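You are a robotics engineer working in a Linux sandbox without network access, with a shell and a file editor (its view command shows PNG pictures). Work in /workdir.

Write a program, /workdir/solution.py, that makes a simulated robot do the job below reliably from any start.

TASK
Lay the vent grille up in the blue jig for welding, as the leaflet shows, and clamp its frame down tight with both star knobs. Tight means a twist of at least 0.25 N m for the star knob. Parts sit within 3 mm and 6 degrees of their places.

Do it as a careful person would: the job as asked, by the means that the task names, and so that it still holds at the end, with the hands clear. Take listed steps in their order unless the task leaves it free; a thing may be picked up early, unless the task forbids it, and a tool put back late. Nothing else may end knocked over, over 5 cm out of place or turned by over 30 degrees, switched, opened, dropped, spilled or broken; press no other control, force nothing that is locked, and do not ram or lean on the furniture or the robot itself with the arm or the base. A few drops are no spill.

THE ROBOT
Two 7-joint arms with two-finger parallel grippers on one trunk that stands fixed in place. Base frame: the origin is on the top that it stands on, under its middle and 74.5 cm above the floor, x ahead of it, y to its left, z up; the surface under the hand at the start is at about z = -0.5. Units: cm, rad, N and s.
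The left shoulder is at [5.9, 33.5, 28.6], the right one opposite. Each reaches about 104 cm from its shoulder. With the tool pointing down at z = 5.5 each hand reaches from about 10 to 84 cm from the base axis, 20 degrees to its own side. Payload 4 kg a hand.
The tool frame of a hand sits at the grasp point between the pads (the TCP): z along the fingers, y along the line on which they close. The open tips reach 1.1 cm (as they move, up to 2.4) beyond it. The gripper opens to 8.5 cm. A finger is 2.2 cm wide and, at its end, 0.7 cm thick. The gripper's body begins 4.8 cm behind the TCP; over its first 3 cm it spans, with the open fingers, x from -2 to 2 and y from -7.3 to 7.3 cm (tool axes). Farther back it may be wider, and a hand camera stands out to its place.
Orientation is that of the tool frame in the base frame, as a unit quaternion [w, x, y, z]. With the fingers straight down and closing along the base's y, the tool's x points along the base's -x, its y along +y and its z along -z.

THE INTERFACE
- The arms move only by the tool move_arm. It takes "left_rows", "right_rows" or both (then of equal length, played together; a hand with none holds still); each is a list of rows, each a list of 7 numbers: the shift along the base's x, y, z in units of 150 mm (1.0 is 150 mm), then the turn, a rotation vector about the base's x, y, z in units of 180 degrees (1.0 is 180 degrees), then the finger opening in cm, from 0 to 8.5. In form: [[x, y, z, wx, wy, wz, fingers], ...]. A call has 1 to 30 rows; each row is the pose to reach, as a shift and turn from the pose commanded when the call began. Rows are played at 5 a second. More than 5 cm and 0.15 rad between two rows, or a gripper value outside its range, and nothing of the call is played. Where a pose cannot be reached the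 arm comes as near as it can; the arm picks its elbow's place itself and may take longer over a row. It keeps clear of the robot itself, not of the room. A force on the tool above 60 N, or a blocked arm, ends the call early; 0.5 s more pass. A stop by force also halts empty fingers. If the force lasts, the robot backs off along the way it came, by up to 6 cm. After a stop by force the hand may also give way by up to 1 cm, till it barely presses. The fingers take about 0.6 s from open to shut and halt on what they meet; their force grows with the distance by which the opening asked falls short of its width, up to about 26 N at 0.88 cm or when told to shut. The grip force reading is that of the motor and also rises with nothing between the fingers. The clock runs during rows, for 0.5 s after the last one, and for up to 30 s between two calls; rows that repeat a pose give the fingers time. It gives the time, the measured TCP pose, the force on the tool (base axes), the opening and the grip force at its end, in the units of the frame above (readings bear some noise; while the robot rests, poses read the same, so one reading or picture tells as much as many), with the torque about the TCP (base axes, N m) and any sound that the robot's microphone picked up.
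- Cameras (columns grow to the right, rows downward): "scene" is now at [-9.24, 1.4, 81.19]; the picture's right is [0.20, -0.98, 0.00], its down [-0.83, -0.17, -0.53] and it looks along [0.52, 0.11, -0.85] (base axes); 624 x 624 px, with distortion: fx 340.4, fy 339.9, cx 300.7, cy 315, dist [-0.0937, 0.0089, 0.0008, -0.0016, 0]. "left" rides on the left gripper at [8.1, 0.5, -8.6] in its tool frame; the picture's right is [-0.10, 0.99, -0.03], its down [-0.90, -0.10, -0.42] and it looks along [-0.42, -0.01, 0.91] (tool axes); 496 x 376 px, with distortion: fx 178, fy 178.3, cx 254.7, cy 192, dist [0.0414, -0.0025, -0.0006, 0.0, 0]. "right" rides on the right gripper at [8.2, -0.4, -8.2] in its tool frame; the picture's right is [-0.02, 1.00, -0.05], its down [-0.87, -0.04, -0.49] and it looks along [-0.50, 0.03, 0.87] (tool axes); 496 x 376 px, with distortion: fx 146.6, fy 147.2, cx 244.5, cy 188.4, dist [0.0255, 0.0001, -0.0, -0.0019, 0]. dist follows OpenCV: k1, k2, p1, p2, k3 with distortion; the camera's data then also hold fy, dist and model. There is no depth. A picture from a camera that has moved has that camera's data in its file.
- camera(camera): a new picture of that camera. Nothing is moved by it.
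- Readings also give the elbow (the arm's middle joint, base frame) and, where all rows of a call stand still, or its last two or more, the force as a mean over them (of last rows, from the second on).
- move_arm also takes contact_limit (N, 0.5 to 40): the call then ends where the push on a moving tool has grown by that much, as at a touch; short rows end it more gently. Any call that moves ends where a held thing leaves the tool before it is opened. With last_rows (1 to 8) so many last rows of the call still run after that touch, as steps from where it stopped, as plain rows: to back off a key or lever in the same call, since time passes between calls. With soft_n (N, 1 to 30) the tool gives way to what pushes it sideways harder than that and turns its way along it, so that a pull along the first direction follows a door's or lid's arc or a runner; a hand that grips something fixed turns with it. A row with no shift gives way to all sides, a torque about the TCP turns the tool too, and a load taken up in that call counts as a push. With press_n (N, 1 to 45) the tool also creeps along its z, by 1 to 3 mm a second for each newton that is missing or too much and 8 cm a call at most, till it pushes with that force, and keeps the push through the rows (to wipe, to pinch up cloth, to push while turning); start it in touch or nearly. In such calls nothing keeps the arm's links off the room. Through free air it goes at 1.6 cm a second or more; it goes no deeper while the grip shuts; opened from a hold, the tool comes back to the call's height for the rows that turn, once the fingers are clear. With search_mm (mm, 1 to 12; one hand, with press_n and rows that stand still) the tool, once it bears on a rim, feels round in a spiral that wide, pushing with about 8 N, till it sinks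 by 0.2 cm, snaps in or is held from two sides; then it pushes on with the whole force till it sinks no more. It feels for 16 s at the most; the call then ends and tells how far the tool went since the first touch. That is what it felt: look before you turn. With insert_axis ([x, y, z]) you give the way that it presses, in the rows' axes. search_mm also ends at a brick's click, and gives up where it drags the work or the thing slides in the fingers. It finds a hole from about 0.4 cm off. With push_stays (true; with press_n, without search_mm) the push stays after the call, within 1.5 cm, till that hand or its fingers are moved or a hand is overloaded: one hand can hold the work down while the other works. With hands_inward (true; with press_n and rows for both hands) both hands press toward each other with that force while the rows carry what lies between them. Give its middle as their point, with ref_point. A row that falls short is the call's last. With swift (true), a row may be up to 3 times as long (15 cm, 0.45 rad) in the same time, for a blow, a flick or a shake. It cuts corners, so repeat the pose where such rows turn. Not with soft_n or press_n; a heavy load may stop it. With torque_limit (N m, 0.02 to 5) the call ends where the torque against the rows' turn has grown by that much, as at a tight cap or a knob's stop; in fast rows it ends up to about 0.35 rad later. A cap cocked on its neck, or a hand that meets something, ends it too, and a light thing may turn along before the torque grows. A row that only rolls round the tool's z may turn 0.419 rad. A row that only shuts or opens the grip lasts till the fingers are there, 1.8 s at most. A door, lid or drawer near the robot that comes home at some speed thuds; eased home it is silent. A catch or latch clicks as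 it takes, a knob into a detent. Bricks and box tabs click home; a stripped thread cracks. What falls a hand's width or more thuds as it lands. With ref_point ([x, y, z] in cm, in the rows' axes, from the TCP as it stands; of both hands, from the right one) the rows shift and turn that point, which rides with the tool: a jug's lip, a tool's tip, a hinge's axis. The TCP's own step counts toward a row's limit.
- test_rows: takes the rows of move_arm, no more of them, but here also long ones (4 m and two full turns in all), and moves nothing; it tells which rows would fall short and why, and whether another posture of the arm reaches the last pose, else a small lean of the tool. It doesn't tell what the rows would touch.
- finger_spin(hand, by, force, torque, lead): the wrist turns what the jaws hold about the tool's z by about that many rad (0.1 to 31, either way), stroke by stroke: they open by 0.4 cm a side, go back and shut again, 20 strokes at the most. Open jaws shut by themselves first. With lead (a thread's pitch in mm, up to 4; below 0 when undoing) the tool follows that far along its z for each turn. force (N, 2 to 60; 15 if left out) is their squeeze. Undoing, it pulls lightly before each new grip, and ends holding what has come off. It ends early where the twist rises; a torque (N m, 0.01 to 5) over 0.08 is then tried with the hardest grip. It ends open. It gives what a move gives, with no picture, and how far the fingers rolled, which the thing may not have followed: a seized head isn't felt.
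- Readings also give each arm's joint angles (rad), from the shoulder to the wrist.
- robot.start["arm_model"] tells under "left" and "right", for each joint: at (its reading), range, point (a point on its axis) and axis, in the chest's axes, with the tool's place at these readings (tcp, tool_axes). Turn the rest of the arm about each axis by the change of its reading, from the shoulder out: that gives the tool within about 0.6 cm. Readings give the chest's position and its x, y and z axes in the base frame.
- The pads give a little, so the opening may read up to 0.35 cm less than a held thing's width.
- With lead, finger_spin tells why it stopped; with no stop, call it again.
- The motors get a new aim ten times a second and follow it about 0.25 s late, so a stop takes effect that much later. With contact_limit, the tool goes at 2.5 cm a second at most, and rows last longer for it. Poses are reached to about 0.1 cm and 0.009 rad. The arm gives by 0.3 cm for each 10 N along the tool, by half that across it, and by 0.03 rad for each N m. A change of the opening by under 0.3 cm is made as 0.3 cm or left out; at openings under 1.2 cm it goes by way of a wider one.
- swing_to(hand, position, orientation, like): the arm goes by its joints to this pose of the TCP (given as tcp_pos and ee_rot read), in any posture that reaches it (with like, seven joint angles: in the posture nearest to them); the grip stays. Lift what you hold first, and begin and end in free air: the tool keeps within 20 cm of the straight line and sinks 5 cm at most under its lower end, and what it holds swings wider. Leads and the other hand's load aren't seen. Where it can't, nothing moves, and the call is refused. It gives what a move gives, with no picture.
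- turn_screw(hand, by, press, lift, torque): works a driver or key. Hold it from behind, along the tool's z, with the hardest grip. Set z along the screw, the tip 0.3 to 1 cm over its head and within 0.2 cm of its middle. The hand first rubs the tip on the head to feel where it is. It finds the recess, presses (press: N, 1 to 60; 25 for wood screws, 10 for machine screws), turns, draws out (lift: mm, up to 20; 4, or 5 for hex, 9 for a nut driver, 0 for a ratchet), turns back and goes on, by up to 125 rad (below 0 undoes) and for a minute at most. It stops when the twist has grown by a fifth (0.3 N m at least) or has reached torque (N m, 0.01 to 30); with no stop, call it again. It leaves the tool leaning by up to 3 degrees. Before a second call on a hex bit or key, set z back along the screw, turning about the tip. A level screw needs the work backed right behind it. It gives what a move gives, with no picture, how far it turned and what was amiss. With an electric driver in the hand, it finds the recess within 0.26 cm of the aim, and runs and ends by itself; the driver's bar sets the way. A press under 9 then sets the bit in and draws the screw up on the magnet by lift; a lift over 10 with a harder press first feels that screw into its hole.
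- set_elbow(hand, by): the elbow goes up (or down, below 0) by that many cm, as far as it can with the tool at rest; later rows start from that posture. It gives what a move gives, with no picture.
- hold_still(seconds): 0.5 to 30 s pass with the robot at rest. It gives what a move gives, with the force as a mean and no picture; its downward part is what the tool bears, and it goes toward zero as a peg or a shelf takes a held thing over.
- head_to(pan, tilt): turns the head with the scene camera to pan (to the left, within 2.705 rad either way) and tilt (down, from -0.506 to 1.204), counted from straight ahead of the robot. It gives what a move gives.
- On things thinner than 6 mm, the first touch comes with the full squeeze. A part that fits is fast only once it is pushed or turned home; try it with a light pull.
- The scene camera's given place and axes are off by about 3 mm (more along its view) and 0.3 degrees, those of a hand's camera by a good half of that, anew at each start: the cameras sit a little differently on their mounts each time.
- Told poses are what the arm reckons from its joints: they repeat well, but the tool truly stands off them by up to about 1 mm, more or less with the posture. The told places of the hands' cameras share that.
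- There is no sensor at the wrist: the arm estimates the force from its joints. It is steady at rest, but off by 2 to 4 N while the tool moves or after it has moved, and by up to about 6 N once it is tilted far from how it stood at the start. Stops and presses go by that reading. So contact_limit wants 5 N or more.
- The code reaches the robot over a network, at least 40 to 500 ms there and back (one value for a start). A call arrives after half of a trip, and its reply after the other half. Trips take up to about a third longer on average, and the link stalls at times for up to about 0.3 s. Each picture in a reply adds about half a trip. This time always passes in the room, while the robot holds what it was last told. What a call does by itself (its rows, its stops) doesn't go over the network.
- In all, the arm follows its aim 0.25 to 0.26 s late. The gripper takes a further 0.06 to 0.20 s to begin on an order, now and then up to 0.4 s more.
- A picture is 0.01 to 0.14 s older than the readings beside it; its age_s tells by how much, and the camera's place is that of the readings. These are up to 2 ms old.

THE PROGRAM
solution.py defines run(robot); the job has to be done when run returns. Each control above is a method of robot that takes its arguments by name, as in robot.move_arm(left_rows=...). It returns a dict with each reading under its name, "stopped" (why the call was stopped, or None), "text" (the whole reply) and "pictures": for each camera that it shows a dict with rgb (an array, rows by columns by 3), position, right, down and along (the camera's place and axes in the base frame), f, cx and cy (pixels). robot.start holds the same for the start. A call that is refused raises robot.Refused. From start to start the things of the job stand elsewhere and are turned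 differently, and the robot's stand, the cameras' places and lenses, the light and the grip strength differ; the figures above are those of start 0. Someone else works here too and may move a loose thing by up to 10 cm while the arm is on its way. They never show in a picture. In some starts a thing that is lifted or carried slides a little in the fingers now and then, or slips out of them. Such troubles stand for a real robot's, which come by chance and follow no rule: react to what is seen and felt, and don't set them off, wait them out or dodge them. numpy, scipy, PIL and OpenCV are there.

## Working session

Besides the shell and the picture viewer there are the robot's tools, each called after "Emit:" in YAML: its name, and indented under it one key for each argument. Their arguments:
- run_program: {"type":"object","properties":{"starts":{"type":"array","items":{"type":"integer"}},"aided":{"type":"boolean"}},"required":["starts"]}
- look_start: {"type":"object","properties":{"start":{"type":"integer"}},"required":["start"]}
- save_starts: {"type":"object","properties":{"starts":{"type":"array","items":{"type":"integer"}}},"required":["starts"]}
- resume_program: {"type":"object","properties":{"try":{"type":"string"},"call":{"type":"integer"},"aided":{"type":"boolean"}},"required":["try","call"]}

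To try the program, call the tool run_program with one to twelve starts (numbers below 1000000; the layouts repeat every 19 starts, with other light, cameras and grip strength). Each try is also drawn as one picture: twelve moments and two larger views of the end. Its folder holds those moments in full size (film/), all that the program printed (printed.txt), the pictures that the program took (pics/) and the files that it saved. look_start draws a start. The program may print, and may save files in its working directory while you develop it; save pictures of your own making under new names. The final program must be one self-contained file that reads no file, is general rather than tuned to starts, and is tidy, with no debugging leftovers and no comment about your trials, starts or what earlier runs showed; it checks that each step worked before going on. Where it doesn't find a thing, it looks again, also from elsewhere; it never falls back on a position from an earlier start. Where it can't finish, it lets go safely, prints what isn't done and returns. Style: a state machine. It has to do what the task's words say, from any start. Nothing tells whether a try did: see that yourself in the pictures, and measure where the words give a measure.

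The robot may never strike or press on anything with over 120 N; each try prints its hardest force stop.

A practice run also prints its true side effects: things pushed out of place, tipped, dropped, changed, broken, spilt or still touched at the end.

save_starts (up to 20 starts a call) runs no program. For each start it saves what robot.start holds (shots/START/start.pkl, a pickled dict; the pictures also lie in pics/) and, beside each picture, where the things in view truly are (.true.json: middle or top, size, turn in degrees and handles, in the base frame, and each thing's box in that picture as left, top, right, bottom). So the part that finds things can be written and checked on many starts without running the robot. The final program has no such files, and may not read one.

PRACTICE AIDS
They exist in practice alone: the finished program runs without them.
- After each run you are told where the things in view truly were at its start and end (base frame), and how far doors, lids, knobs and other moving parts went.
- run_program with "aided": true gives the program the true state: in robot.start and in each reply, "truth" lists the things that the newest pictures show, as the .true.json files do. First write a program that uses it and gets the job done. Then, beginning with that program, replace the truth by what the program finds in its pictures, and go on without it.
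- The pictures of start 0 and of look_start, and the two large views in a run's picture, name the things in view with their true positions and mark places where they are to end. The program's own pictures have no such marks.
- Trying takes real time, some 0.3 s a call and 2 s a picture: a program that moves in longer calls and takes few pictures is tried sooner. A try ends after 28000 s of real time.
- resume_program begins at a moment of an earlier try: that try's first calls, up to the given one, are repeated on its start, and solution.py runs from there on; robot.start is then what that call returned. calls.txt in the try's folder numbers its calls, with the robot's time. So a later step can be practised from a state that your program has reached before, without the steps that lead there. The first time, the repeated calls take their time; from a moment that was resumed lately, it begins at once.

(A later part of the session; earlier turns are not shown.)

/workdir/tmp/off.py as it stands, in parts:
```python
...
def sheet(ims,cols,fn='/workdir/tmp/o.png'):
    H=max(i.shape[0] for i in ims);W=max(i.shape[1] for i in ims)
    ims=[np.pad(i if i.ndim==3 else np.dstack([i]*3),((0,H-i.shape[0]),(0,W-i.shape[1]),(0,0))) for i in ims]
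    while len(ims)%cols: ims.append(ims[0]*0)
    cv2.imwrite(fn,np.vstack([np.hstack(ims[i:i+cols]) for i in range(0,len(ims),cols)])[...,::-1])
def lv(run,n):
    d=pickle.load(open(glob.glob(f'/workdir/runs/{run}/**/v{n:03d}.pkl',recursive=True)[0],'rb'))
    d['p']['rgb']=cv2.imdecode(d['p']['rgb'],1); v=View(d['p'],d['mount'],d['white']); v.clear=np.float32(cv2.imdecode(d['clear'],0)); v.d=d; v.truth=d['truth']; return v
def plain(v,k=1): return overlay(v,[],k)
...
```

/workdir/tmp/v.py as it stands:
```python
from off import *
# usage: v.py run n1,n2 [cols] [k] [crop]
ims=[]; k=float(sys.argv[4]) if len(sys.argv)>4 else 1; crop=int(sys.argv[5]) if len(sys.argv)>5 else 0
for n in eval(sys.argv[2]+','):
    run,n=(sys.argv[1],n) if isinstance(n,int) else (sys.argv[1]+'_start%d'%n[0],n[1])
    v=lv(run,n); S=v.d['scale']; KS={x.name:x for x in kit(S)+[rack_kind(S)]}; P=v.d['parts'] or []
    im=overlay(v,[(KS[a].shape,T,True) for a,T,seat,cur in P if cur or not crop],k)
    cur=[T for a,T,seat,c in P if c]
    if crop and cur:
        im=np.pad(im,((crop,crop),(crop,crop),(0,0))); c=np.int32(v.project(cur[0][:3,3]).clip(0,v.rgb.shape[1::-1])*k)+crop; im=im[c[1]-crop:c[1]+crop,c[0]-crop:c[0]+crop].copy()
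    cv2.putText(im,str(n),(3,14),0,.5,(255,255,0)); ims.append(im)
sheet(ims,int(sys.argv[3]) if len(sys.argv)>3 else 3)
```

Emit:
run_program:
  starts: [4,9,12,2,3,5,6,7]
  aided: true

```text
start 4: the program ran to its end; ended at 1969 s after 582 calls; force stops 0; side effects: none; picture: runs/012_start4/film.png
truly, at the start (base frame, cm): long frame tube middle [22.5, 46.6, 0.8], turned 7.0 degrees; short frame tube middle [18.2, 60.3, 0.8], turned 24.0 degrees; long notched bar middle [36.3, -14.9, 2.1], turned -170.0 degrees; clamp bar middle [49.8, 25.4, 0.2], turned 96.0 degrees; long frame tube middle [13.7, 51.9, 0.8], turned -165.0 degrees; short frame tube middle [12.8, 72.2, 0.8], turned -12.0 degrees; long notched bar middle [36.9, -18.7, 2.1], turned -170.0 degrees; clamp bar middle [54.3, 55.9, 0.2], turned 116.0 degrees; short notched bar middle [34.3, -3.5, 2.1], turned 10.0 degrees; short notched bar middle [35.0, -7.3, 2.1], turned 10.0 degrees; short notched bar middle [35.6, -11.1, 2.1], turned 10.0 degrees; gilt ring middle [37.4, -25.1, 0.8], turned -28.0 degrees; gilt ring middle [57.6, -7.9, 0.8], turned -142.0 degrees; gilt ring middle [49.3, 15.3, 0.8], turned -71.0 degrees; gilt ring middle [44.2, 66.0, 0.8], turned 6.0 degrees; star knob middle [49.5, 4.2, 1.0], turned -40.0 degrees
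truly, at the end (base frame, cm): long frame tube middle [19.9, 20.2, 1.8], turned -80.0 degrees; short frame tube middle [28.3, 36.4, 1.8], turned -170.0 degrees; long notched bar middle [36.3, -14.9, 2.1], turned -170.0 degrees; clamp bar middle [49.8, 25.4, 0.2], turned 96.0 degrees; long frame tube middle [41.7, 24.0, 1.8], turned 100.0 degrees; short frame tube middle [33.4, 7.8, 1.8], turned 10.0 degrees; long notched bar middle [36.9, -18.6, 2.1], turned -170.0 degrees; clamp bar middle [54.3, 55.9, 0.2], turned 116.0 degrees; short notched bar middle [34.3, -3.5, 2.1], turned 10.0 degrees; short notched bar middle [35.0, -7.3, 2.1], turned 10.0 degrees; short notched bar middle [35.6, -11.1, 2.1], turned 10.0 degrees; gilt ring middle [37.4, -25.1, 0.8], turned -28.0 degrees; gilt ring middle [49.3, 14.7, 0.8], turned -82.0 degrees; gilt ring middle [44.2, 66.0, 0.8], turned 6.0 degrees; star knob middle [46.9, 37.5, 1.0], turned -66.0 degrees
insert: the long tube does not go into its seat
inspect: no hand can get a look at that place
inspect: no hand can take the long bar where it lies
inspect: no hand can get a look at that place
inspect: no hand can get a look at that place
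inspect: no hand can get a look at that place
inspect: no hand can get a look at that place
inspect: no hand can get a look at that place
inspect: no hand can take the long bar where it lies
Not done. Still to be put in place: 2 x long bar, 3 x short bar, 4 x ring, 2 x clamp, 2 x knob

start 9: the program ran to its end; ended at 3358 s after 1050 calls; force stops 0; side effects: none; picture: runs/012_start9/film.png
truly, at the start (base frame, cm): long frame tube middle [19.9, 43.9, 0.1], turned -170.0 degrees; short frame tube middle [31.8, 52.1, 0.1], turned -17.0 degrees; long notched bar middle [25.5, -20.7, 1.3], turned 172.0 degrees; clamp bar middle [46.3, 25.6, -0.5], turned 79.0 degrees; long frame tube middle [21.3, 64.9, 0.1], turned 170.0 degrees; short frame tube middle [13.5, 59.2, 0.1], turned -173.0 degrees; long notched bar middle [25.0, -24.5, 1.3], turned -8.0 degrees; clamp bar middle [34.2, 72.6, -0.5], turned -173.0 degrees; short notched bar middle [27.1, -9.4, 1.3], turned 172.0 degrees; short notched bar middle [26.5, -13.2, 1.3], turned 172.0 degrees; short notched bar middle [26.1, -15.0, 1.3], turned 172.0 degrees; gilt ring middle [49.2, 68.6, 0.1], turned 31.0 degrees; gilt ring middle [44.8, 59.2, 0.1], turned -47.0 degrees; gilt ring middle [45.1, 5.4, 0.1], turned -79.0 degrees; gilt ring middle [41.3, -8.0, 0.1], turned 9.0 degrees; star knob middle [52.8, -12.9, 0.3], turned 164.0 degrees
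truly, at the end (base frame, cm): long frame tube middle [39.5, 18.6, 1.1], turned 89.0 degrees; short frame tube middle [28.9, 33.2, 1.1], turned 178.0 degrees; long notched bar middle [31.9, 18.8, 1.1], turned -91.0 degrees; clamp bar middle [28.1, 1.3, 2.7], turned -92.0 degrees; long frame tube middle [17.5, 19.2, 1.1], turned -91.0 degrees; short frame tube middle [28.2, 4.5, 1.1], turned -2.0 degrees; long notched bar middle [25.1, 18.9, 1.1], turned 88.0 degrees; clamp bar middle [29.0, 36.4, 2.7], turned 89.0 degrees; short notched bar middle [28.5, 18.9, 1.1], turned -1.0 degrees; short notched bar middle [28.7, 25.7, 1.1], turned 179.0 degrees; short notched bar middle [28.3, 12.0, 1.1], turned -1.0 degrees; gilt ring middle [21.5, 8.9, 1.1], turned -64.0 degrees; gilt ring middle [35.1, 8.6, 1.1], turned -159.0 degrees; gilt ring middle [35.7, 29.0, 1.1], turned 98.0 degrees; gilt ring middle [22.1, 29.2, 1.1], turned 63.0 degrees; star knob middle [29.0, 36.4, 4.6], turned 13.0 degrees
pick: the long bar is no longer between the fingers
pick: stopped in row 4 (left hand): the held thing left the tool; the commanded pose is now the measured one
pick: stopped in row 4 (right hand): the held thing left the tool; the commanded pose is now the measured one
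pick: stopped in row 7 (left hand): the held thing left the tool; the commanded pose is now the measured one
survey: no free way for the right arm
feel: the right arm was stopped on its way: stopped (right hand): the held thing left the tool; the commanded pose is now the measured one
Done: the grille is laid up and both knobs are tight.

start 12: the program ran to its end; ended at 1698 s after 575 calls; force stops 0; side effects: none; picture: runs/012_start12/film.png
truly, at the start (base frame, cm): long frame tube middle [49.3, 27.4, 0.1], turned -37.0 degrees; short frame tube middle [39.5, 46.6, 0.1], turned -36.0 degrees; long notched bar middle [17.0, -23.3, 1.3], turned 138.0 degrees; clamp bar middle [55.1, 8.8, -0.4], turned 167.0 degrees; long frame tube middle [44.9, 36.5, 0.1], turned -34.0 degrees; short frame tube middle [50.9, 46.9, 0.1], turned -47.0 degrees; long notched bar middle [14.6, -25.9, 1.3], turned 138.0 degrees; clamp bar middle [64.4, 48.4, -0.4], turned -123.0 degrees; short notched bar middle [24.1, -15.3, 1.3], turned 138.0 degrees; short notched bar middle [21.7, -18.0, 1.3], turned 138.0 degrees; short notched bar middle [19.3, -20.6, 1.3], turned 138.0 degrees; gilt ring middle [33.8, -26.3, 0.1], turned 169.0 degrees; gilt ring middle [79.5, 30.5, 0.1], turned -130.0 degrees; gilt ring middle [47.1, -6.5, 0.1], turned -3.0 degrees; gilt ring middle [73.5, 21.2, 0.1], turned 32.0 degrees; star knob middle [1.7, -25.3, 0.4], turned -30.0 degrees
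truly, at the end (base frame, cm): long frame tube middle [41.8, 2.7, 1.1], turned 58.0 degrees; short frame tube middle [40.3, 19.5, 1.1], turned 148.0 degrees; long notched bar middle [35.8, 6.5, 1.1], turned -123.0 degrees; clamp bar middle [41.9, 22.0, 2.6], turned 58.0 degrees; long frame tube middle [24.5, 13.7, 1.1], turned -122.0 degrees; short frame tube middle [26.0, -3.2, 1.1], turned 148.0 degrees; long notched bar middle [30.4, 9.9, 1.1], turned -123.0 degrees; clamp bar middle [24.3, -5.7, 2.6], turned -122.0 degrees; short notched bar middle [33.1, 8.2, 1.1], turned -32.0 degrees; short notched bar middle [36.6, 13.5, 1.1], turned -32.0 degrees; short notched bar middle [29.7, 2.9, 1.1], turned -32.0 degrees; gilt ring middle [33.4, -3.2, 1.1], turned -60.0 degrees; gilt ring middle [22.7, 3.5, 1.1], turned -39.0 degrees; gilt ring middle [43.6, 12.8, 1.1], turned -125.0 degrees; gilt ring middle [33.0, 19.6, 1.1], turned -21.0 degrees; star knob middle [24.4, -5.6, 4.3], turned 8.0 degrees
feel: the left arm was stopped on its way: stopped (left hand): the held thing left the tool; the commanded pose is now the measured one
Done: the grille is laid up and both knobs are tight.

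start 2: the program ran to its end; ended at 2304 s after 684 calls; force stops 0; side effects: none; picture: runs/012_start2/film.png
truly, at the start (base frame, cm): long frame tube middle [36.4, 22.4, 0.8], turned -4.0 degrees; short frame tube middle [37.5, 37.6, 0.8], turned -27.0 degrees; long notched bar middle [21.6, -42.9, 2.0], turned 176.0 degrees; clamp bar middle [54.1, 32.9, 0.4], turned -99.0 degrees; long frame tube middle [45.5, 27.5, 0.8], turned -6.0 degrees; short frame tube middle [47.8, 42.6, 0.8], turned 155.0 degrees; long notched bar middle [21.0, -48.0, 2.0], turned 179.0 degrees; clamp bar middle [66.6, 42.0, 0.4], turned 20.0 degrees; short notched bar middle [22.1, -34.2, 2.0], turned 175.0 degrees; short notched bar middle [22.1, -36.1, 2.0], turned 176.0 degrees; short notched bar middle [21.8, -39.5, 2.0], turned 176.0 degrees; gilt ring middle [36.6, -38.8, 0.8], turned -97.0 degrees; gilt ring middle [53.7, -43.7, 0.8], turned 90.0 degrees; gilt ring middle [48.7, -19.7, 0.8], turned 143.0 degrees; gilt ring middle [51.0, -2.3, 0.8], turned 96.0 degrees; star knob middle [54.0, 15.6, 1.1], turned 65.0 degrees
truly, at the end (base frame, cm): long frame tube middle [44.0, -5.9, 1.8], turned -104.0 degrees; short frame tube middle [37.7, 9.1, 1.8], turned 166.0 degrees; long notched bar middle [37.4, -4.2, 1.8], turned -105.0 degrees; clamp bar middle [38.4, 11.9, 3.2], turned -104.0 degrees; long frame tube middle [24.9, -0.9, 1.8], turned -104.0 degrees; short frame tube middle [31.2, -16.0, 1.8], turned -14.0 degrees; long notched bar middle [31.5, -2.7, 1.8], turned -105.0 degrees; clamp bar middle [30.5, -18.7, 3.2], turned -105.0 degrees; short notched bar middle [34.4, -3.5, 1.8], turned 165.0 degrees; short notched bar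 middle [36.0, 2.5, 1.8], turned 166.0 degrees; short notched bar middle [32.9, -9.4, 1.8], turned 166.0 degrees; gilt ring middle [30.7, 6.9, 1.8], turned 139.0 degrees; gilt ring middle [26.3, -10.8, 1.8], turned 27.0 degrees; gilt ring middle [38.1, -13.8, 1.8], turned 57.0 degrees; gilt ring middle [42.7, 4.0, 1.8], turned 14.0 degrees; star knob middle [38.4, 11.8, 4.9], turned -140.0 degrees
feel: the left arm was stopped on its way: stopped (left hand): the held thing left the tool; the commanded pose is now the measured one
Done: the grille is laid up and both knobs are tight.

start 3: the program ran to its end; ended at 1771 s after 571 calls; force stops 0; side effects: none; picture: runs/012_start3/film.png
truly, at the start (base frame, cm): long frame tube middle [39.1, 29.5, 0.6], turned -13.0 degrees; short frame tube middle [46.3, 55.6, 0.6], turned -165.0 degrees; long notched bar middle [25.4, -28.9, 1.8], turned -167.0 degrees; clamp bar middle [58.5, 21.3, 0.1], turned -70.0 degrees; long frame tube middle [43.1, 35.2, 0.6], turned -4.0 degrees; short frame tube middle [42.1, 38.9, 0.6], turned -3.0 degrees; long notched bar middle [26.2, -32.4, 1.8], turned -167.0 degrees; clamp bar middle [67.3, 46.3, 0.1], turned -115.0 degrees; short notched bar middle [23.0, -18.4, 1.8], turned -167.0 degrees; short notched bar middle [23.8, -21.9, 1.8], turned -167.0 degrees; short notched bar middle [24.6, -25.4, 1.8], turned -167.0 degrees; gilt ring middle [70.5, 31.9, 0.6], turned 14.0 degrees; gilt ring middle [49.2, -32.8, 0.6], turned -171.0 degrees; gilt ring middle [52.6, 47.8, 0.6], turned 57.0 degrees; gilt ring middle [55.8, -8.2, 0.6], turned -9.0 degrees; star knob middle [40.6, -23.5, 0.9], turned 0.0 degrees
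truly, at the end (base frame, cm): long frame tube middle [47.5, 4.9, 1.6], turned -93.0 degrees; short frame tube middle [36.5, -8.0, 1.6], turned -3.0 degrees; long notched bar middle [40.4, 5.3, 1.6], turned -93.0 degrees; clamp bar middle [38.2, 22.0, 3.1], turned -93.0 degrees; long frame tube middle [26.9, 6.1, 1.6], turned -93.0 degrees; short frame tube middle [37.9, 19.0, 1.6], turned -3.0 degrees; long notched bar middle [34.0, 5.7, 1.6], turned -93.0 degrees; clamp bar middle [36.2, -10.9, 3.1], turned -94.0 degrees; short notched bar middle [37.2, 5.5, 1.6], turned -3.0 degrees; short notched bar middle [37.6, 11.9, 1.6], turned -3.0 degrees; short notched bar middle [36.8, -0.8, 1.6], turned -4.0 degrees; gilt ring middle [30.4, -3.5, 1.6], turned -171.0 degrees; gilt ring middle [44.0, 14.7, 1.6], turned -122.0 degrees; gilt ring middle [31.3, 15.4, 1.6], turned -42.0 degrees; gilt ring middle [43.0, -4.5, 1.6], turned -7.0 degrees; star knob middle [36.2, -10.9, 4.8], turned -124.0 degrees
pick: stopped in row 7 (right hand): the held thing left the tool; the commanded pose is now the measured one
pick: the ring is no longer between the fingers
Done: the grille is laid up and both knobs are tight.

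start 5: the program ran to its end; ended at 1787 s after 598 calls; force stops 0; side effects: none; picture: runs/012_start5/film.png
truly, at the start (base frame, cm): long frame tube middle [32.2, 22.0, 0.6], turned 16.0 degrees; short frame tube middle [23.3, 32.9, 0.6], turned 1.0 degrees; long notched bar middle [46.6, -38.2, 1.8], turned -175.0 degrees; clamp bar middle [38.1, 41.7, 0.0], turned 65.0 degrees; long frame tube middle [30.3, 25.9, 0.6], turned 17.0 degrees; short frame tube middle [25.8, 48.3, 0.6], turned 6.0 degrees; long notched bar middle [46.9, -41.9, 1.8], turned -175.0 degrees; clamp bar middle [24.9, 40.5, 0.0], turned 43.0 degrees; short notched bar middle [45.6, -26.8, 1.8], turned -175.0 degrees; short notched bar middle [45.7, -29.1, 1.8], turned 5.0 degrees; short notched bar middle [46.3, -34.4, 1.8], turned -175.0 degrees; gilt ring middle [72.6, -39.5, 0.6], turned 159.0 degrees; gilt ring middle [49.8, 18.9, 0.6], turned 11.0 degrees; gilt ring middle [58.1, -13.3, 0.6], turned 104.0 degrees; gilt ring middle [55.0, 6.4, 0.6], turned -132.0 degrees; star knob middle [62.7, -27.2, 0.8], turned 119.0 degrees
truly, at the end (base frame, cm): long frame tube middle [47.7, -0.4, 1.6], turned -77.0 degrees; short frame tube middle [33.9, 11.1, 1.6], turned 13.0 degrees; long notched bar middle [40.4, -2.0, 1.6], turned 103.0 degrees; clamp bar middle [33.2, 14.3, 3.2], turned 102.0 degrees; long frame tube middle [26.4, -5.2, 1.6], turned 103.0 degrees; short frame tube middle [40.2, -16.8, 1.6], turned 13.0 degrees; long notched bar middle [33.8, -3.5, 1.6], turned 103.0 degrees; clamp bar middle [40.9, -19.9, 3.2], turned -77.0 degrees; short notched bar middle [37.1, -2.8, 1.6], turned -167.0 degrees; short notched bar middle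 [35.6, 3.8, 1.6], turned 13.0 degrees; short notched bar middle [38.6, -9.4, 1.6], turned -167.0 degrees; gilt ring middle [32.6, -14.3, 1.6], turned 128.0 degrees; gilt ring middle [45.8, -11.2, 1.6], turned -95.0 degrees; gilt ring middle [28.2, 5.7, 1.6], turned 110.0 degrees; gilt ring middle [41.5, 8.6, 1.6], turned 114.0 degrees; star knob middle [33.3, 14.2, 5.0], turned 146.0 degrees
pick: stopped in row 7 (left hand): the held thing left the tool; the commanded pose is now the measured one
aim: the left arm was stopped on its way: stopped (left hand): the held thing left the tool; the commanded pose is now the measured one
pick: stopped in row 5 (right hand): the held thing left the tool; the commanded pose is now the measured one
Done: the grille is laid up and both knobs are tight.

start 6: the program ran to its end; ended at 1882 s after 575 calls; force stops 0; side effects: none; picture: runs/012_start6/film.png
truly, at the start (base frame, cm): long frame tube middle [28.7, 28.3, 0.0], turned -6.0 degrees; short frame tube middle [37.1, 45.3, 0.0], turned -19.0 degrees; long notched bar middle [27.0, -32.1, 1.2], turned -179.0 degrees; clamp bar middle [54.7, 41.3, -0.5], turned 133.0 degrees; long frame tube middle [46.4, 32.3, 0.0], turned -20.0 degrees; short frame tube middle [17.0, 40.2, 0.0], turned -19.0 degrees; long notched bar middle [26.5, -37.4, 1.2], turned -178.0 degrees; clamp bar middle [44.1, 51.2, -0.5], turned -20.0 degrees; short notched bar middle [26.1, -23.2, 1.2], turned -178.0 degrees; short notched bar middle [26.2, -26.7, 1.2], turned -178.0 degrees; short notched bar middle [26.3, -30.3, 1.2], turned -178.0 degrees; gilt ring middle [49.4, -21.7, 0.0], turned -87.0 degrees; gilt ring middle [57.9, -27.5, 0.0], turned 126.0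 degrees; gilt ring middle [46.2, -37.7, 0.0], turned 2.0 degrees; gilt ring middle [54.2, 9.2, 0.0], turned 97.0 degrees; star knob middle [51.7, -8.8, 0.2], turned -7.0 degrees
truly, at the end (base frame, cm): long frame tube middle [45.8, 2.1, 1.0], turned -98.0 degrees; short frame tube middle [33.6, -9.6, 1.0], turned 171.0 degrees; long notched bar middle [32.5, 4.1, 1.0], turned -98.0 degrees; clamp bar middle [38.1, 19.9, 2.5], turned -98.0 degrees; long frame tube middle [25.5, 5.1, 1.0], turned -99.0 degrees; short frame tube middle [37.6, 16.9, 1.0], turned -8.0 degrees; long notched bar middle [38.8, 3.2, 1.0], turned -98.0 degrees; clamp bar middle [33.2, -12.6, 2.5], turned -98.0 degrees; short notched bar middle [35.6, 3.6, 1.0], turned -9.0 degrees; short notched bar middle [36.6, 9.9, 1.0], turned 172.0 degrees; short notched bar middle [34.8, -2.6, 1.0], turned 172.0 degrees; gilt ring middle [40.6, -6.7, 1.0], turned -82.0 degrees; gilt ring middle [30.8, 14.0, 1.0], turned 53.0 degrees; gilt ring middle [28.0, -4.8, 1.0], turned 75.0 degrees; gilt ring middle [43.2, 12.1, 1.0], turned -11.0 degrees; star knob middle [38.0, 19.8, 4.2], turned -41.0 degrees
Done: the grille is laid up and both knobs are tight.

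start 7: the program ran to its end; ended at 1762 s after 578 calls; force stops 0; side effects: none; picture: runs/012_start7/film.png
truly, at the start (base frame, cm): long frame tube middle [42.2, 35.8, 0.3], turned -41.0 degrees; short frame tube middle [51.6, 42.3, 0.3], turned -37.0 degrees; long notched bar middle [12.2, -15.6, 1.4], turned 130.0 degrees; clamp bar middle [68.1, 54.6, -0.2], turned -50.0 degrees; long frame tube middle [43.3, 41.8, 0.3], turned 144.0 degrees; short frame tube middle [50.3, 50.5, 0.3], turned -41.0 degrees; long notched bar middle [9.5, -17.9, 1.4], turned 130.0 degrees; clamp bar middle [49.2, 60.4, -0.2], turned 48.0 degrees; short notched bar middle [20.1, -8.9, 1.4], turned 130.0 degrees; short notched bar middle [17.5, -11.2, 1.4], turned 130.0 degrees; short notched bar middle [15.8, -11.9, 1.4], turned 131.0 degrees; gilt ring middle [57.7, 8.4, 0.3], turned -146.0 degrees; gilt ring middle [16.6, -36.5, 0.3], turned -19.0 degrees; gilt ring middle [68.8, 42.2, 0.3], turned 100.0 degrees; gilt ring middle [45.4, -7.9, 0.3], turned 159.0 degrees; star knob middle [51.6, -0.4, 0.5], turned -18.0 degrees
truly, at the end (base frame, cm): long frame tube middle [44.6, 5.7, 1.2], turned 58.0 degrees; short frame tube middle [43.0, 22.1, 1.2], turned 148.0 degrees; long notched bar middle [38.8, 9.4, 1.2], turned -122.0 degrees; clamp bar middle [27.8, -2.5, 2.7], turned -122.0 degrees; long frame tube middle [27.6, 16.2, 1.2], turned -122.0 degrees; short frame tube middle [29.2, -0.1, 1.2], turned 148.0 degrees; long notched bar middle [33.5, 12.6, 1.2], turned -122.0 degrees; clamp bar middle [44.5, 24.5, 2.7], turned -122.0 degrees; short notched bar middle [36.2, 10.9, 1.2], turned -32.0 degrees; short notched bar middle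 [39.4, 16.2, 1.2], turned 148.0 degrees; short notched bar middle [32.9, 5.7, 1.2], turned 148.0 degrees; gilt ring middle [36.5, -0.1, 1.2], turned 107.0 degrees; gilt ring middle [26.0, 6.3, 1.2], turned -58.0 degrees; gilt ring middle [35.8, 22.0, 1.2], turned 25.0 degrees; gilt ring middle [46.3, 15.7, 1.2], turned -16.0 degrees; star knob middle [44.5, 24.5, 4.4], turned 23.0 degrees
Done: the grille is laid up and both knobs are tight.
```

```bash
cd /workdir && python3 tmp/l.py '012_start[49]' | grep -v FELT; grep -h FELT runs/012_*/log.txt | awk '{printf "%s ", $2}'; echo; grep -h "spin" runs/012_start[23]/log.txt | grep stopped | sed 's/.*fingers/fingers/' | cut -c1-50
```

```text
== 012_start4 373 FINISH t1937 r3093 c1768 
18  FOUND no long tube best 0.00
19  FOUND no short tube best 0.00
25  FOUND no ring best 0.00
26  FOUND no clamp best 0.00
27  FOUND no knob best 0.00
47  fit pick long tube v24 [22.5 46.6 0.8] d [-0. 0.2 0.] [0. 0. 0.] sup 0.99 err [-7.09 -0.08 -0.05] tilt 0/0
51  fit has_slid long tube v25 [41.7 24.1 8.6] d [-0.16 0.05 0.3] [0.1 -2.1 -0.] sup 0.39 err [-7.09 -0.09 0.07] tilt 2/3
62  TROUBLE the long tube does not go into its seat
64 PUT_DOWN t382 r409 c49 
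66 SEARCH t398 r423 c49 
68  FOUND long tube v27 [14.6 -21.7 0.7] b 0.58 err [-0.12 0.02 -0.08] tilt 0/0
155  fit inspect long bar v54 [36.3 -14.9 2.] d [0.05 -0.03 0.] [0. 0. 0.1] sup 0.18 err [0.04 -0.02 -0.07] tilt 0/0
156 SEARCH t773 r711 c63 
158  fit search long bar v55 [36.9 -18.7 2.] d [-0.04 -0.04 0.] [0. 0. -0.] sup 0.17 err [-0.01 -0.11 -0.07] tilt 0/0
159  fit search short bar v55 [35.6 -11.1 2.] d [-0.09 -0.02 0.] [0. 0. -0.] sup 0.17 err [-0.09 -0.06 -0.07] tilt 0/0
160  fit search short bar v55 [34.9 -7.4 2.] d [-0.06 -0.02 0.] [0. 0. -0.1] sup 0.14 err [-0.16 -0.07 -0.07] tilt 0/0
161  fit search short bar v55 [34.3 -3.6 2.] d [-0.04 0.01 0.] [0. 0. -0.] sup 0.18 err [-0.05 -0.08 -0.07] tilt 0/0
163  FOUND no long bar best 0.04
164  FOUND short bar v55 [32.1 -19.5 2.] b 0.17 err [4.89 7.72 -0.07] tilt 0/0
165  FOUND no short bar best 0.17
166 SURVEY t804 r779 c106 
176  FOUND no long bar best 0.00
177  FOUND no short bar best 0.01
178  FOUND no ring best 0.00
179  FOUND no clamp best 0.00
180  FOUND no knob best 0.00
181  FOUND no long bar best 0.09
182  FOUND no short bar best 0.10
186  FOUND no ring best 0.32
190  FOUND no knob best 0.41
191  found long bar v58 [23.6 -27.9 20.3] b 0.13 err [-14.78 -6.72 18.2] tilt 147/0
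192  found long bar v58 [22.5 -29.5 18.] b 0.12 err [-14.47 -10.86 15.89] tilt 143/0
195  found short bar v58 [66.8 -4. 0.8] b 0.10 err [-16.06 -27.65 -1.35] tilt 0/0
196  found ring v58 [48.6 26.5 3.5] b 0.11 err [6.5 9.82 2.71] tilt 74/0
== 012_start9 655 FINISH t3353 r2829 c346 
18  FOUND no long tube best 0.00
19  FOUND no short tube best 0.00
25  FOUND no ring best 0.00
26  FOUND no clamp best 0.00
27  FOUND no knob best 0.00
142  fit pick long bar v54 [25. -24.5 1.3] d [0.04 -0.02 0.] [0. 0. -0.1] sup 0.44 err [0.04 0.02 0.05] tilt 0/0
143  TROUBLE the long bar is no longer between the fingers
145 SEARCH t702 r612 c54 
147  fit search short bar v55 [26.7 -15.1 1.3] d [-0.22 -0.03 0.] [0. 0. 0.1] sup 0.89 err [0.34 -0.01 0.05] tilt 0/0
149  FOUND long bar v55 [25. -24.5 1.3] b 0.26 err [0.01 -0.01 0.05] tilt 0/0
178  fit has_slid short bar v67 [28.5 18.9 7.3] d [-0.25 0.01 0.29] [-0.2 -0.3 0.] sup 0.97 err [0.25 0.01 -0.26] tilt 0/0
181  fit has_slid short bar v69 [28.5 18.9 7.3] d [0.02 -0.02 0.16] [-0.2 0.2 0.] sup 0.92 err [0.18 0.02 -0.41] tilt 0/0
193 PICK t851 r744 c79 short bar left w0.89 op1.39 rough1 at [5.4 0.07 0.39] z[-0. -0.17 -0.98]
197  TROUBLE stopped in row 4 (left hand): the held thing left the tool; the commanded pose is now the measured one
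199 SEARCH t862 r752 c79 
201  fit search short bar v75 [26.7 -15.1 1.3] d [-0.06 -0. 0.] [0. 0. 0.] sup 0.76 err [0.5 0.02 0.05] tilt 0/0
202  FOUND short bar v75 [26.7 -13.2 1.3] b 0.20 err [-0.03 0. 0.05] tilt 0/0
209 PICK t934 r815 c99 short bar left w0.89 op1.39 rough1 at [2.7 0.07 0.39] z[-0. 0.17 -0.98]
213 PUT_DOWN t945 r825 c99 
215 SEARCH t961 r844 c99 
217  FOUND short bar v81 [39.7 -26.3 0.1] b 0.31 err [0.09 0.09 -0.02] tilt 0/0
237  fit inspect short bar v90 [26.7 -15.1 1.3] d [-0.62 -0.04 0.] [0. 0. 0.2] sup 1.04 err [-0.07 0.08 0.05] tilt 0/0
246  fit has_slid short bar v93 [28.3 12.1 7.3] d [-0.23 0.01 0.25] [-0.2 -0.7 0.1] sup 1.00 err [0.22 0.04 -0.22] tilt 1/0
273  fit approach ring v103 [41.4 -7.9 0.1] d [0.26 -0.21 0.] [0. 0. -0.5] sup 0.64 err [0.4 -0.13 -0.02] tilt 0/0
279  TROUBLE stopped in row 4 (right hand): the held thing left the tool; the commanded pose is now the measured one
281 SEARCH t1187 r1041 c124 
283  FOUND ring v105 [41.2 -7.9 0.] b 0.42 err [0.09 0.08 -0.08] tilt 0/0
328  TROUBLE stopped in row 7 (left hand): the held thing left the tool; the commanded pose is now the measured one
330 SEARCH t1357 r1172 c142 
332  FOUND ring v123 [48.8 68.6 0.] b 0.60 err [0.1 -0.08 -0.08] tilt 0/0
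373 PICK t1495 r1293 c157 clamp left w7.43 op8.50 rough1 at [-0. -0.02 -0.12] z[-0.17 0. -0.98]
377 PUT_DOWN t1505 r1300 c157 
379 SEARCH t1531 r1322 c158 
382  FOUND clamp v141 [42.8 -14.4 -0.5] b 0.56 err [-0.13 0.01 0.04] tilt 0/0
411  fit has_slid knob v153 [28. 1.4 6.8] d [-0.46 0. 0.27] [0. -26. 0.] sup 0.89 err [-0.42 0.1 -0.24] tilt 26/0
413 PUT_DOWN t1655 r1426 c165 
-0.24 -0.29 -0.07 -0.05 -0.09 -0.08 -0.01 -0.03 0.46 0.44 -0.01 0.00 -0.01 -0.02 0.01 -0.00 0.24 0.25 0.00 -0.01 -0.03 -0.02 0.40 0.30 0.04 0.04 0.03 -0.09 0.02 -0.01 0.14 0.18 0.03 0.03 -0.01 -0.04 0.02 -0.01 -0.29 -0.43 0.05 0.01 0.04 0.06 -0.09 -0.10 -0.13 -0.12 -0.03 -0.02 -0.01 -0.02 -0.35 -0.30 -0.01 0.03 -0.04 0.02 -0.04 -0.05 -0.02 -0.01 
fingers rolled: 5.62', 'strokes: 4', 'stopped: the
fingers rolled: 0.017', 'strokes: 2', 'stopped: th
fingers rolled: 1.257', 'strokes: 3', 'stopped: th
fingers rolled: 0.017', 'strokes: 2', 'stopped: th
fingers rolled: 5.794', 'strokes: 4', 'stopped: th
fingers rolled: 0.017', 'strokes: 2', 'stopped: th
fingers rolled: 1.257', 'strokes: 3', 'stopped: th
fingers rolled: 0.017', 'strokes: 2', 'stopped: th
fingers rolled: 1.169', 'strokes: 3', 'stopped: th
fingers rolled: 0.017', 'strokes: 2', 'stopped: th
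```

```bash
cd /workdir && python3 tmp/l.py '012_start[23567]' 012_start12 | grep -v FELT
```

```text
== 012_start2 440 FINISH t2291 r1919 c128 
18  FOUND no long tube best 0.00
19  FOUND no short tube best 0.00
25  FOUND no ring best 0.00
26  FOUND no clamp best 0.00
27  FOUND no knob best 0.00
119  fit has_slid long bar v49 [37.3 -4.1 7.8] d [-0.14 0.05 -0.26] [0. -2.6 0.] sup 0.80 err [0.07 -0.05 0.29] tilt 2/0
273  fit approach clamp v103 [54.1 33. 0.4] d [0. -0. 0.] [0. 0. 0.] sup 0.04 err [-3.52 7.08 -0.03] tilt 0/0
274 SEARCH t1136 r948 c65 
276  FOUND clamp v104 [46.6 30.7 0.4] b 0.53 err [-0.11 -0.04 -0.03] tilt 0/0
335  TROUBLE the left arm was stopped on its way: stopped (left hand): the held thing left the tool; the commanded pose is now the measured one
337 SEARCH t1530 r1271 c76 
339  FOUND knob v124 [38.4 11.9 4.9] b 0.16 err [-0.08 0.08 0.01] tilt 0/0
369 PUT_DOWN t1694 r1415 c91 
371 SEARCH t1720 r1441 c91 
373  FOUND knob v133 [41.2 22.8 1.1] b 0.21 err [2.77 11.05 -3.81] tilt 0/0
385  fit has_slid knob v139 [30.5 -18.7 8.7] d [-0.32 0.01 0.4] [0. -2.7 -0.] sup 0.65 err [26.85 -15.92 3.4] tilt 3/0
390 PUT_DOWN t1795 r1517 c102 
391 SEARCH t1815 r1535 c102 
393  FOUND knob v143 [36.1 -32.4 1.3] b 0.38 err [-16.83 40.94 -3.65] tilt 57/0
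400 PICK t1893 r1604 c115 knob right w3.46 op5.46 rough1 at [0.08 0. 0.55] z[-0.21 0.42 -0.88]
404 PUT_DOWN t1908 r1615 c115 
406 SEARCH t1936 r1639 c115 
408  FOUND knob v149 [36.4 -31.8 1.1] b 0.19 err [-43.59 2.41 -3.81] tilt 0/0
== 012_start3 408 FINISH t1763 r1522 c107 
18  FOUND no long tube best 0.00
19  FOUND no short tube best 0.00
25  FOUND no ring best 0.00
26  FOUND no clamp best 0.00
27  FOUND no knob best 0.00
51  fit has_slid long tube v25 [47.5 4.9 8.1] d [-0.08 0.04 0.32] [0.1 0.4 -0.1] sup 1.01 err [-0.03 0.04 -0.14] tilt 1/0
71  fit has_slid long tube v33 [26.8 6.1 8.] d [-0.04 -0. 0.26] [0.1 0.2 0.1] sup 1.02 err [0.01 -0.05 -0.22] tilt 0/0
139  fit has_slid long bar v57 [34. 5.8 7.9] d [-0.06 -0.02 0.31] [-0.1 -0.4 -0.1] sup 0.84 err [0.05 0.04 -0.12] tilt 0/0
209  TROUBLE stopped in row 7 (right hand): the held thing left the tool; the commanded pose is now the measured one
211 SEARCH t742 r670 c64 
213  FOUND ring v83 [55.7 -8.2 0.6] b 0.30 err [0. 0.08 -0.] tilt 0/0
255  fit pick ring v100 [70.5 31.9 0.6] d [0.2 0.09 0.] [0. 0. -0.2] sup 0.05 err [-4.88 -2.21 0.05] tilt 0/0
256  TROUBLE the ring is no longer between the fingers
258 SEARCH t860 r767 c76 
260  FOUND ring v101 [70.6 37.5 0.6] b 0.26 err [0.03 0.02 -0.] tilt 0/0
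340  fit has_slid knob v131 [38.1 22. 7.] d [-0.47 0.03 0.31] [0. -23.7 0.] sup 0.80 err [-27.38 36.73 5.83] tilt 24/0
342 PUT_DOWN t1067 r958 c94 
343 SEARCH t1087 r976 c94 
345  FOUND knob v133 [18.4 4. 0.9] b 0.24 err [33.28 -11.87 -0.01] tilt 0/0
357  fit has_slid knob v139 [38.1 22. 7.] d [0.29 0.03 -0.25] [0. 5.2 0.] sup 0.88 err [36.98 26.96 6.4] tilt 5/0
== 012_start5 428 FINISH t1781 r1509 c110 
18  FOUND no long tube best 0.00
19  FOUND no short tube best 0.00
25  FOUND no ring best 0.00
26  FOUND no clamp best 0.00
27  FOUND no knob best 0.00
51  fit has_slid long tube v25 [47.7 -0.5 8.3] d [-0.27 0.03 0.25] [0.1 0.2 0.1] sup 1.03 err [0.21 0.06 -0.26] tilt 0/0
54  fit has_slid long tube v27 [47.7 -0.5 8.4] d [-0.11 0.01 0.] [0.1 0.2 -0.] sup 0.93 err [0.38 0.11 -0.22] tilt 0/0
71  fit has_slid long tube v33 [26.3 -5.3 8.4] d [-0.08 0.05 0.23] [0.2 0.5 0.2] sup 0.99 err [0.13 0.11 -0.27] tilt 0/0
104  TROUBLE stopped in row 7 (left hand): the held thing left the tool; the commanded pose is now the measured one
106 SEARCH t433 r410 c51 
109  FOUND short tube v45 [25.7 51.9 0.5] b 0.59 err [-0.03 -0.13 -0.07] tilt 0/180
116 PICK t474 r444 c61 short tube left w2.71 op4.71 rough1 at [1.37 -0.03 0.09] z[0.16 0.34 -0.93]
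120 PUT_DOWN t486 r453 c61 
122 SEARCH t499 r464 c61 
124  FOUND short tube v51 [33.4 27.1 0.5] b 0.59 err [-0.09 -0.04 -0.07] tilt 0/180
136  TROUBLE the left arm was stopped on its way: stopped (left hand): the held thing left the tool; the commanded pose is now the measured one
138 SEARCH t569 r516 c69 
140  FOUND short tube v57 [36.3 24. 0.5] b 0.53 err [-0.04 -0.08 -0.07] tilt 0/180
174  fit has_slid long bar v69 [40.3 -2. 8.1] d [0.21 0.01 -0.28] [0. -1.7 -0.1] sup 0.89 err [-0.18 -0.03 0.32] tilt 2/0
225  fit has_slid short bar v87 [35.5 3.9 7.7] d [0.01 0.04 0.36] [-0.2 0. -0.1] sup 1.04 err [-0.07 0.03 -0.03] tilt 0/0
228  fit has_slid short bar v89 [35.5 3.8 7.8] d [0.06 0.01 0.23] [-0.1 0.6 -0.] sup 1.04 err [-0.01 0.01 -0.23] tilt 1/0
278  TROUBLE stopped in row 5 (right hand): the held thing left the tool; the commanded pose is now the measured one
280 SEARCH t955 r828 c89 
282  FOUND ring v107 [58.2 -13.4 0.5] b 0.53 err [0.08 0.1 -0.09] tilt 0/0
== 012_start6 385 FINISH t1874 r1556 c93 
18  FOUND no long tube best 0.00
19  FOUND no short tube best 0.00
25  FOUND no ring best 0.00
26  FOUND no clamp best 0.00
27  FOUND no knob best 0.00
124  fit has_slid long bar v49 [38.8 3.1 7.1] d [0.04 -0.02 -0.43] [0. -1.1 -0.] sup 0.94 err [-0.05 -0.01 0.48] tilt 1/2
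126 PUT_DOWN t568 r512 c53 
128 SEARCH t585 r528 c53 
130  FOUND long bar v51 [39.6 30.5 0.] b 0.31 err [0.02 0. 0.04] tilt 0/0
359  fit has_slid knob v128 [33.2 -12.6 8.1] d [0.3 -0. -0.36] [-0.1 6.9 -0.] sup 0.95 err [28.33 16.92 4.27] tilt 7/0
362  fit has_slid knob v130 [33.1 -12.6 8.1] d [-0.16 -0.01 0.24] [-0. -4.4 -0.] sup 0.89 err [-32.84 -0.03 3.73] tilt 3/0
== 012_start7 396 FINISH t1753 r1524 c97 
18  FOUND no long tube best 0.00
19  FOUND no short tube best 0.00
25  FOUND no ring best 0.00
26  FOUND no clamp best 0.00
27  FOUND no knob best 0.00
68  fit has_slid long tube v31 [27.6 16.2 7.5] d [-0.11 0.01 0.37] [0. -1.4 0.3] sup 0.80 err [0.04 -0.06 -0.36] tilt 2/1
79  fit inspect short tube v36 [51.6 42.3 0.3] d [-0.27 0.18 0.] [0. 0. 0.] sup 0.14 err [5.34 -1.87 -0.02] tilt 0/0
80 SEARCH t424 r418 c48 
83  FOUND short tube v37 [54.8 37.3 0.3] b 0.57 err [0. -0.06 -0.05] tilt 0/0
294 PICK t1027 r929 c77 clamp left w6.75 op8.50 rough1 at [-0. 0.02 -0.12] z[-0.17 0. -0.98]
298 PUT_DOWN t1037 r937 c77 
300 SEARCH t1062 r959 c78 
302  FOUND clamp v115 [32.3 -18.3 -0.2] b 0.53 err [-0. -0.06 -0.01] tilt 0/0
359  fit has_slid knob v132 [27.7 -2.6 8.2] d [-0.36 -0.01 0.21] [0. -24.5 -0.] sup 0.84 err [-15.41 27.7 3.57] tilt 24/0
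361 PUT_DOWN t1433 r1260 c86 
363 SEARCH t1452 r1275 c86 
365  FOUND knob v134 [32.9 -18.3 0.5] b 0.36 err [12.53 42.51 -3.88] tilt 0/0
377  fit has_slid knob v140 [27.8 -2.6 8.1] d [0.13 -0.02 -0.23] [-0. 4.6 -0.] sup 1.00 err [-31.7 0.1 3.98] tilt 4/0
== 012_start12 393 FINISH t1689 r1479 c98 
18  FOUND no long tube best 0.00
19  FOUND no short tube best 0.00
25  FOUND no ring best 0.00
26  FOUND no clamp best 0.00
27  FOUND no knob best 0.00
68  fit has_slid long tube v31 [24.5 13.7 7.5] d [-0.06 0.03 0.26] [0.1 0.1 0.2] sup 0.98 err [0.04 0.04 -0.21] tilt 0/0
85  fit has_slid short tube v37 [40.4 19.5 7.] d [-0. -0.01 0.23] [0. -0.2 0.] sup 0.82 err [-0.05 -0.02 -0.24] tilt 0/0
102  fit has_slid short tube v43 [25.9 -3.2 7.] d [-0.03 0.02 0.24] [0. -0.7 -0.1] sup 1.00 err [0.01 0.07 -0.26] tilt 0/0
192  fit has_slid short bar v73 [29.8 2.8 7.] d [-0.24 0.03 -0.07] [0.1 -0.6 -0.1] sup 0.91 err [0.14 0.08 0.1] tilt 1/0
324  TROUBLE the left arm was stopped on its way: stopped (left hand): the held thing left the tool; the commanded pose is now the measured one
326 SEARCH t1242 r1108 c71 
328  FOUND knob v117 [41.9 22. 4.3] b 0.17 err [14.66 60.3 3.95] tilt 0/0
358 PUT_DOWN t1380 r1228 c87 
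360 SEARCH t1398 r1242 c88 
362  FOUND knob v126 [-17.9 -16.3 0.4] b 0.39 err [-0.08 0.05 -0.02] tilt 0/0
```

```bash
cd /workdir/tmp && python3 v.py 012 "(4,54),(4,55),(4,19),(4,22),(4,23),(9,54)" 3 1; sed -n 20,46p ../runs/012_start4/log.txt | grep -E "bar|long tube" | cut -c1-150
```

```text
  found long bar v19 [ 36.3 -14.9   2. ] b 0.29 err [-0.02  0.   -0.07] tilt 0/0
  found long bar v19 [ 36.9 -18.7   2. ] b 0.21 err [ 0.04  0.03 -0.07] tilt 0/0
  found short bar v19 [ 35.6 -11.1   2. ] b 0.50 err [-0.01 -0.03 -0.07] tilt 0/0
  found short bar v19 [34.9 -7.4  2. ] b 0.34 err [-0.1  -0.05 -0.07] tilt 0/0
  found short bar v19 [34.3 -3.6  2. ] b 0.26 err [-0.01 -0.09 -0.07] tilt 0/0
  found long tube v12 [13.6 51.9  0.8] b 0.44 err [ 0.1   0.02 -0.05] tilt 0/0
  found long tube v12 [22.5 46.6  0.8] b 0.24 err [ 0.02  0.02 -0.05] tilt 0/0
  fit inspect long tube v22 [22.5 46.6  0.8] d [0.02 0.02 0.  ] [0.  0.  0.1] sup 1.04 0.00 err [ 0.04  0.04 -0.05] tilt 0/0
  fit approach long tube v23 [22.5 46.6  0.8] d [-0.04 -0.05  0.  ] [ 0.   0.  -0.1] sup 1.04 0.00 err [-0.01 -0.01 -0.05] tilt 0/0
  fit approach long tube v22 [22.5 46.6  0.8] d [-0.03 -0.02  0.  ] [ 0.  0. -0.] sup 1.04 0.00 err [ 0.01  0.01 -0.05] tilt 0/0
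PICK t320 r333 c48 long tube left w2.14 op4.14 rough0 at [-0.02  0.    0.1 ] z[ 0.17  0.   -0.98]
```

View /workdir/tmp/o.png

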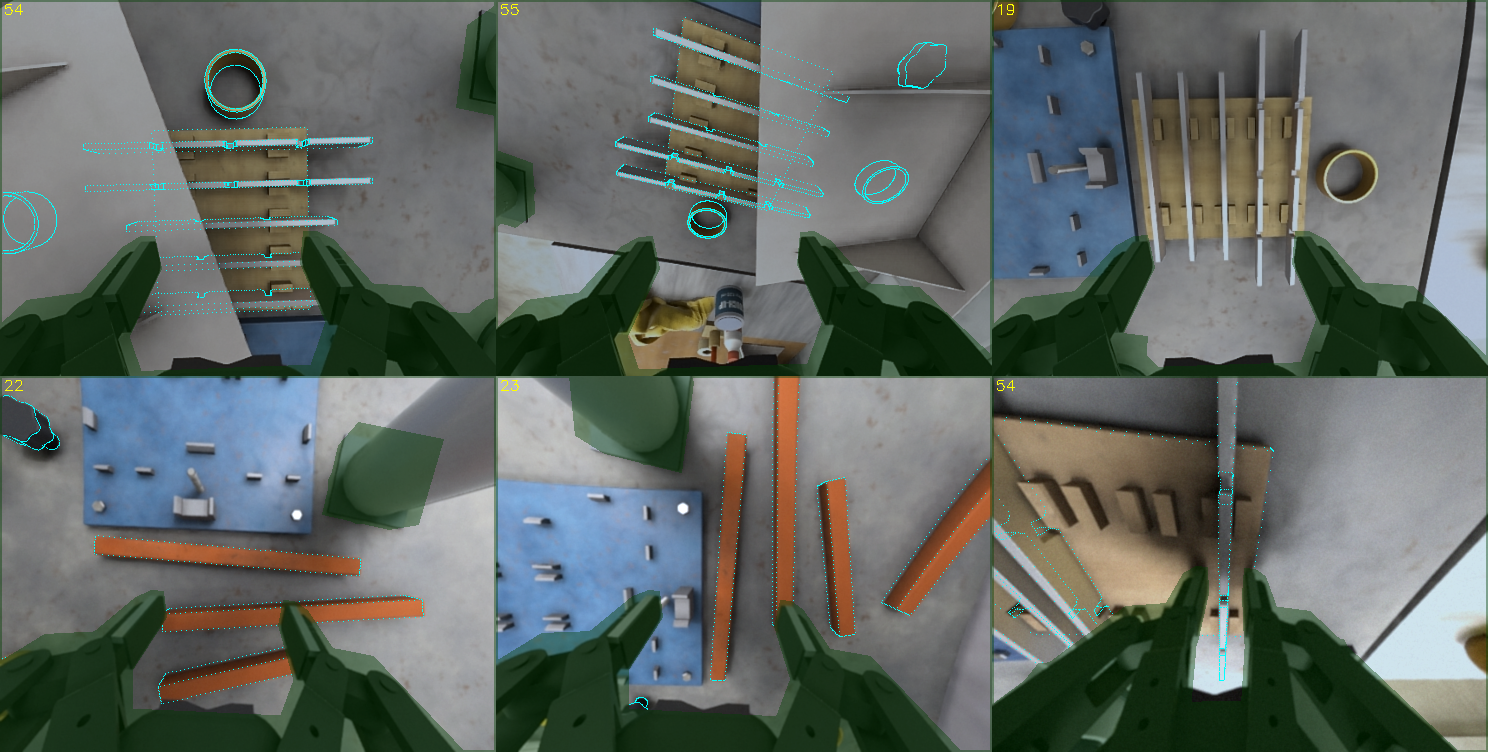

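```bash
cd /workdir/tmp && python3 - <<'E'
from off import *
vs=[lv('012_start4',n) for n in (12,58,56,57,53,52)]
for v in vs: print(v.d['cam'],v.T[:3,3])
print([lv('012_start4',n).T[:3,3] for n in (19,54,55)])
sheet([cv2.resize(plain(v),None,fx=496/v.rgb.shape[1],fy=496/v.rgb.shape[1])[:400] for v in vs],3)
E
```

```text
scene [-9.75   3.346 80.365]
scene [-9.75   3.356 80.365]
right [ 29.944 -23.891  25.455]
right [ 47.313 -15.79   25.485]
left [44.767  9.269 16.471]
scene [-9.75   3.346 80.365]
[array([ 38.231, -11.203,  23.493]), array([ 35.857, -14.865,  21.578]), array([31.693, -4.91 , 25.485])]
```

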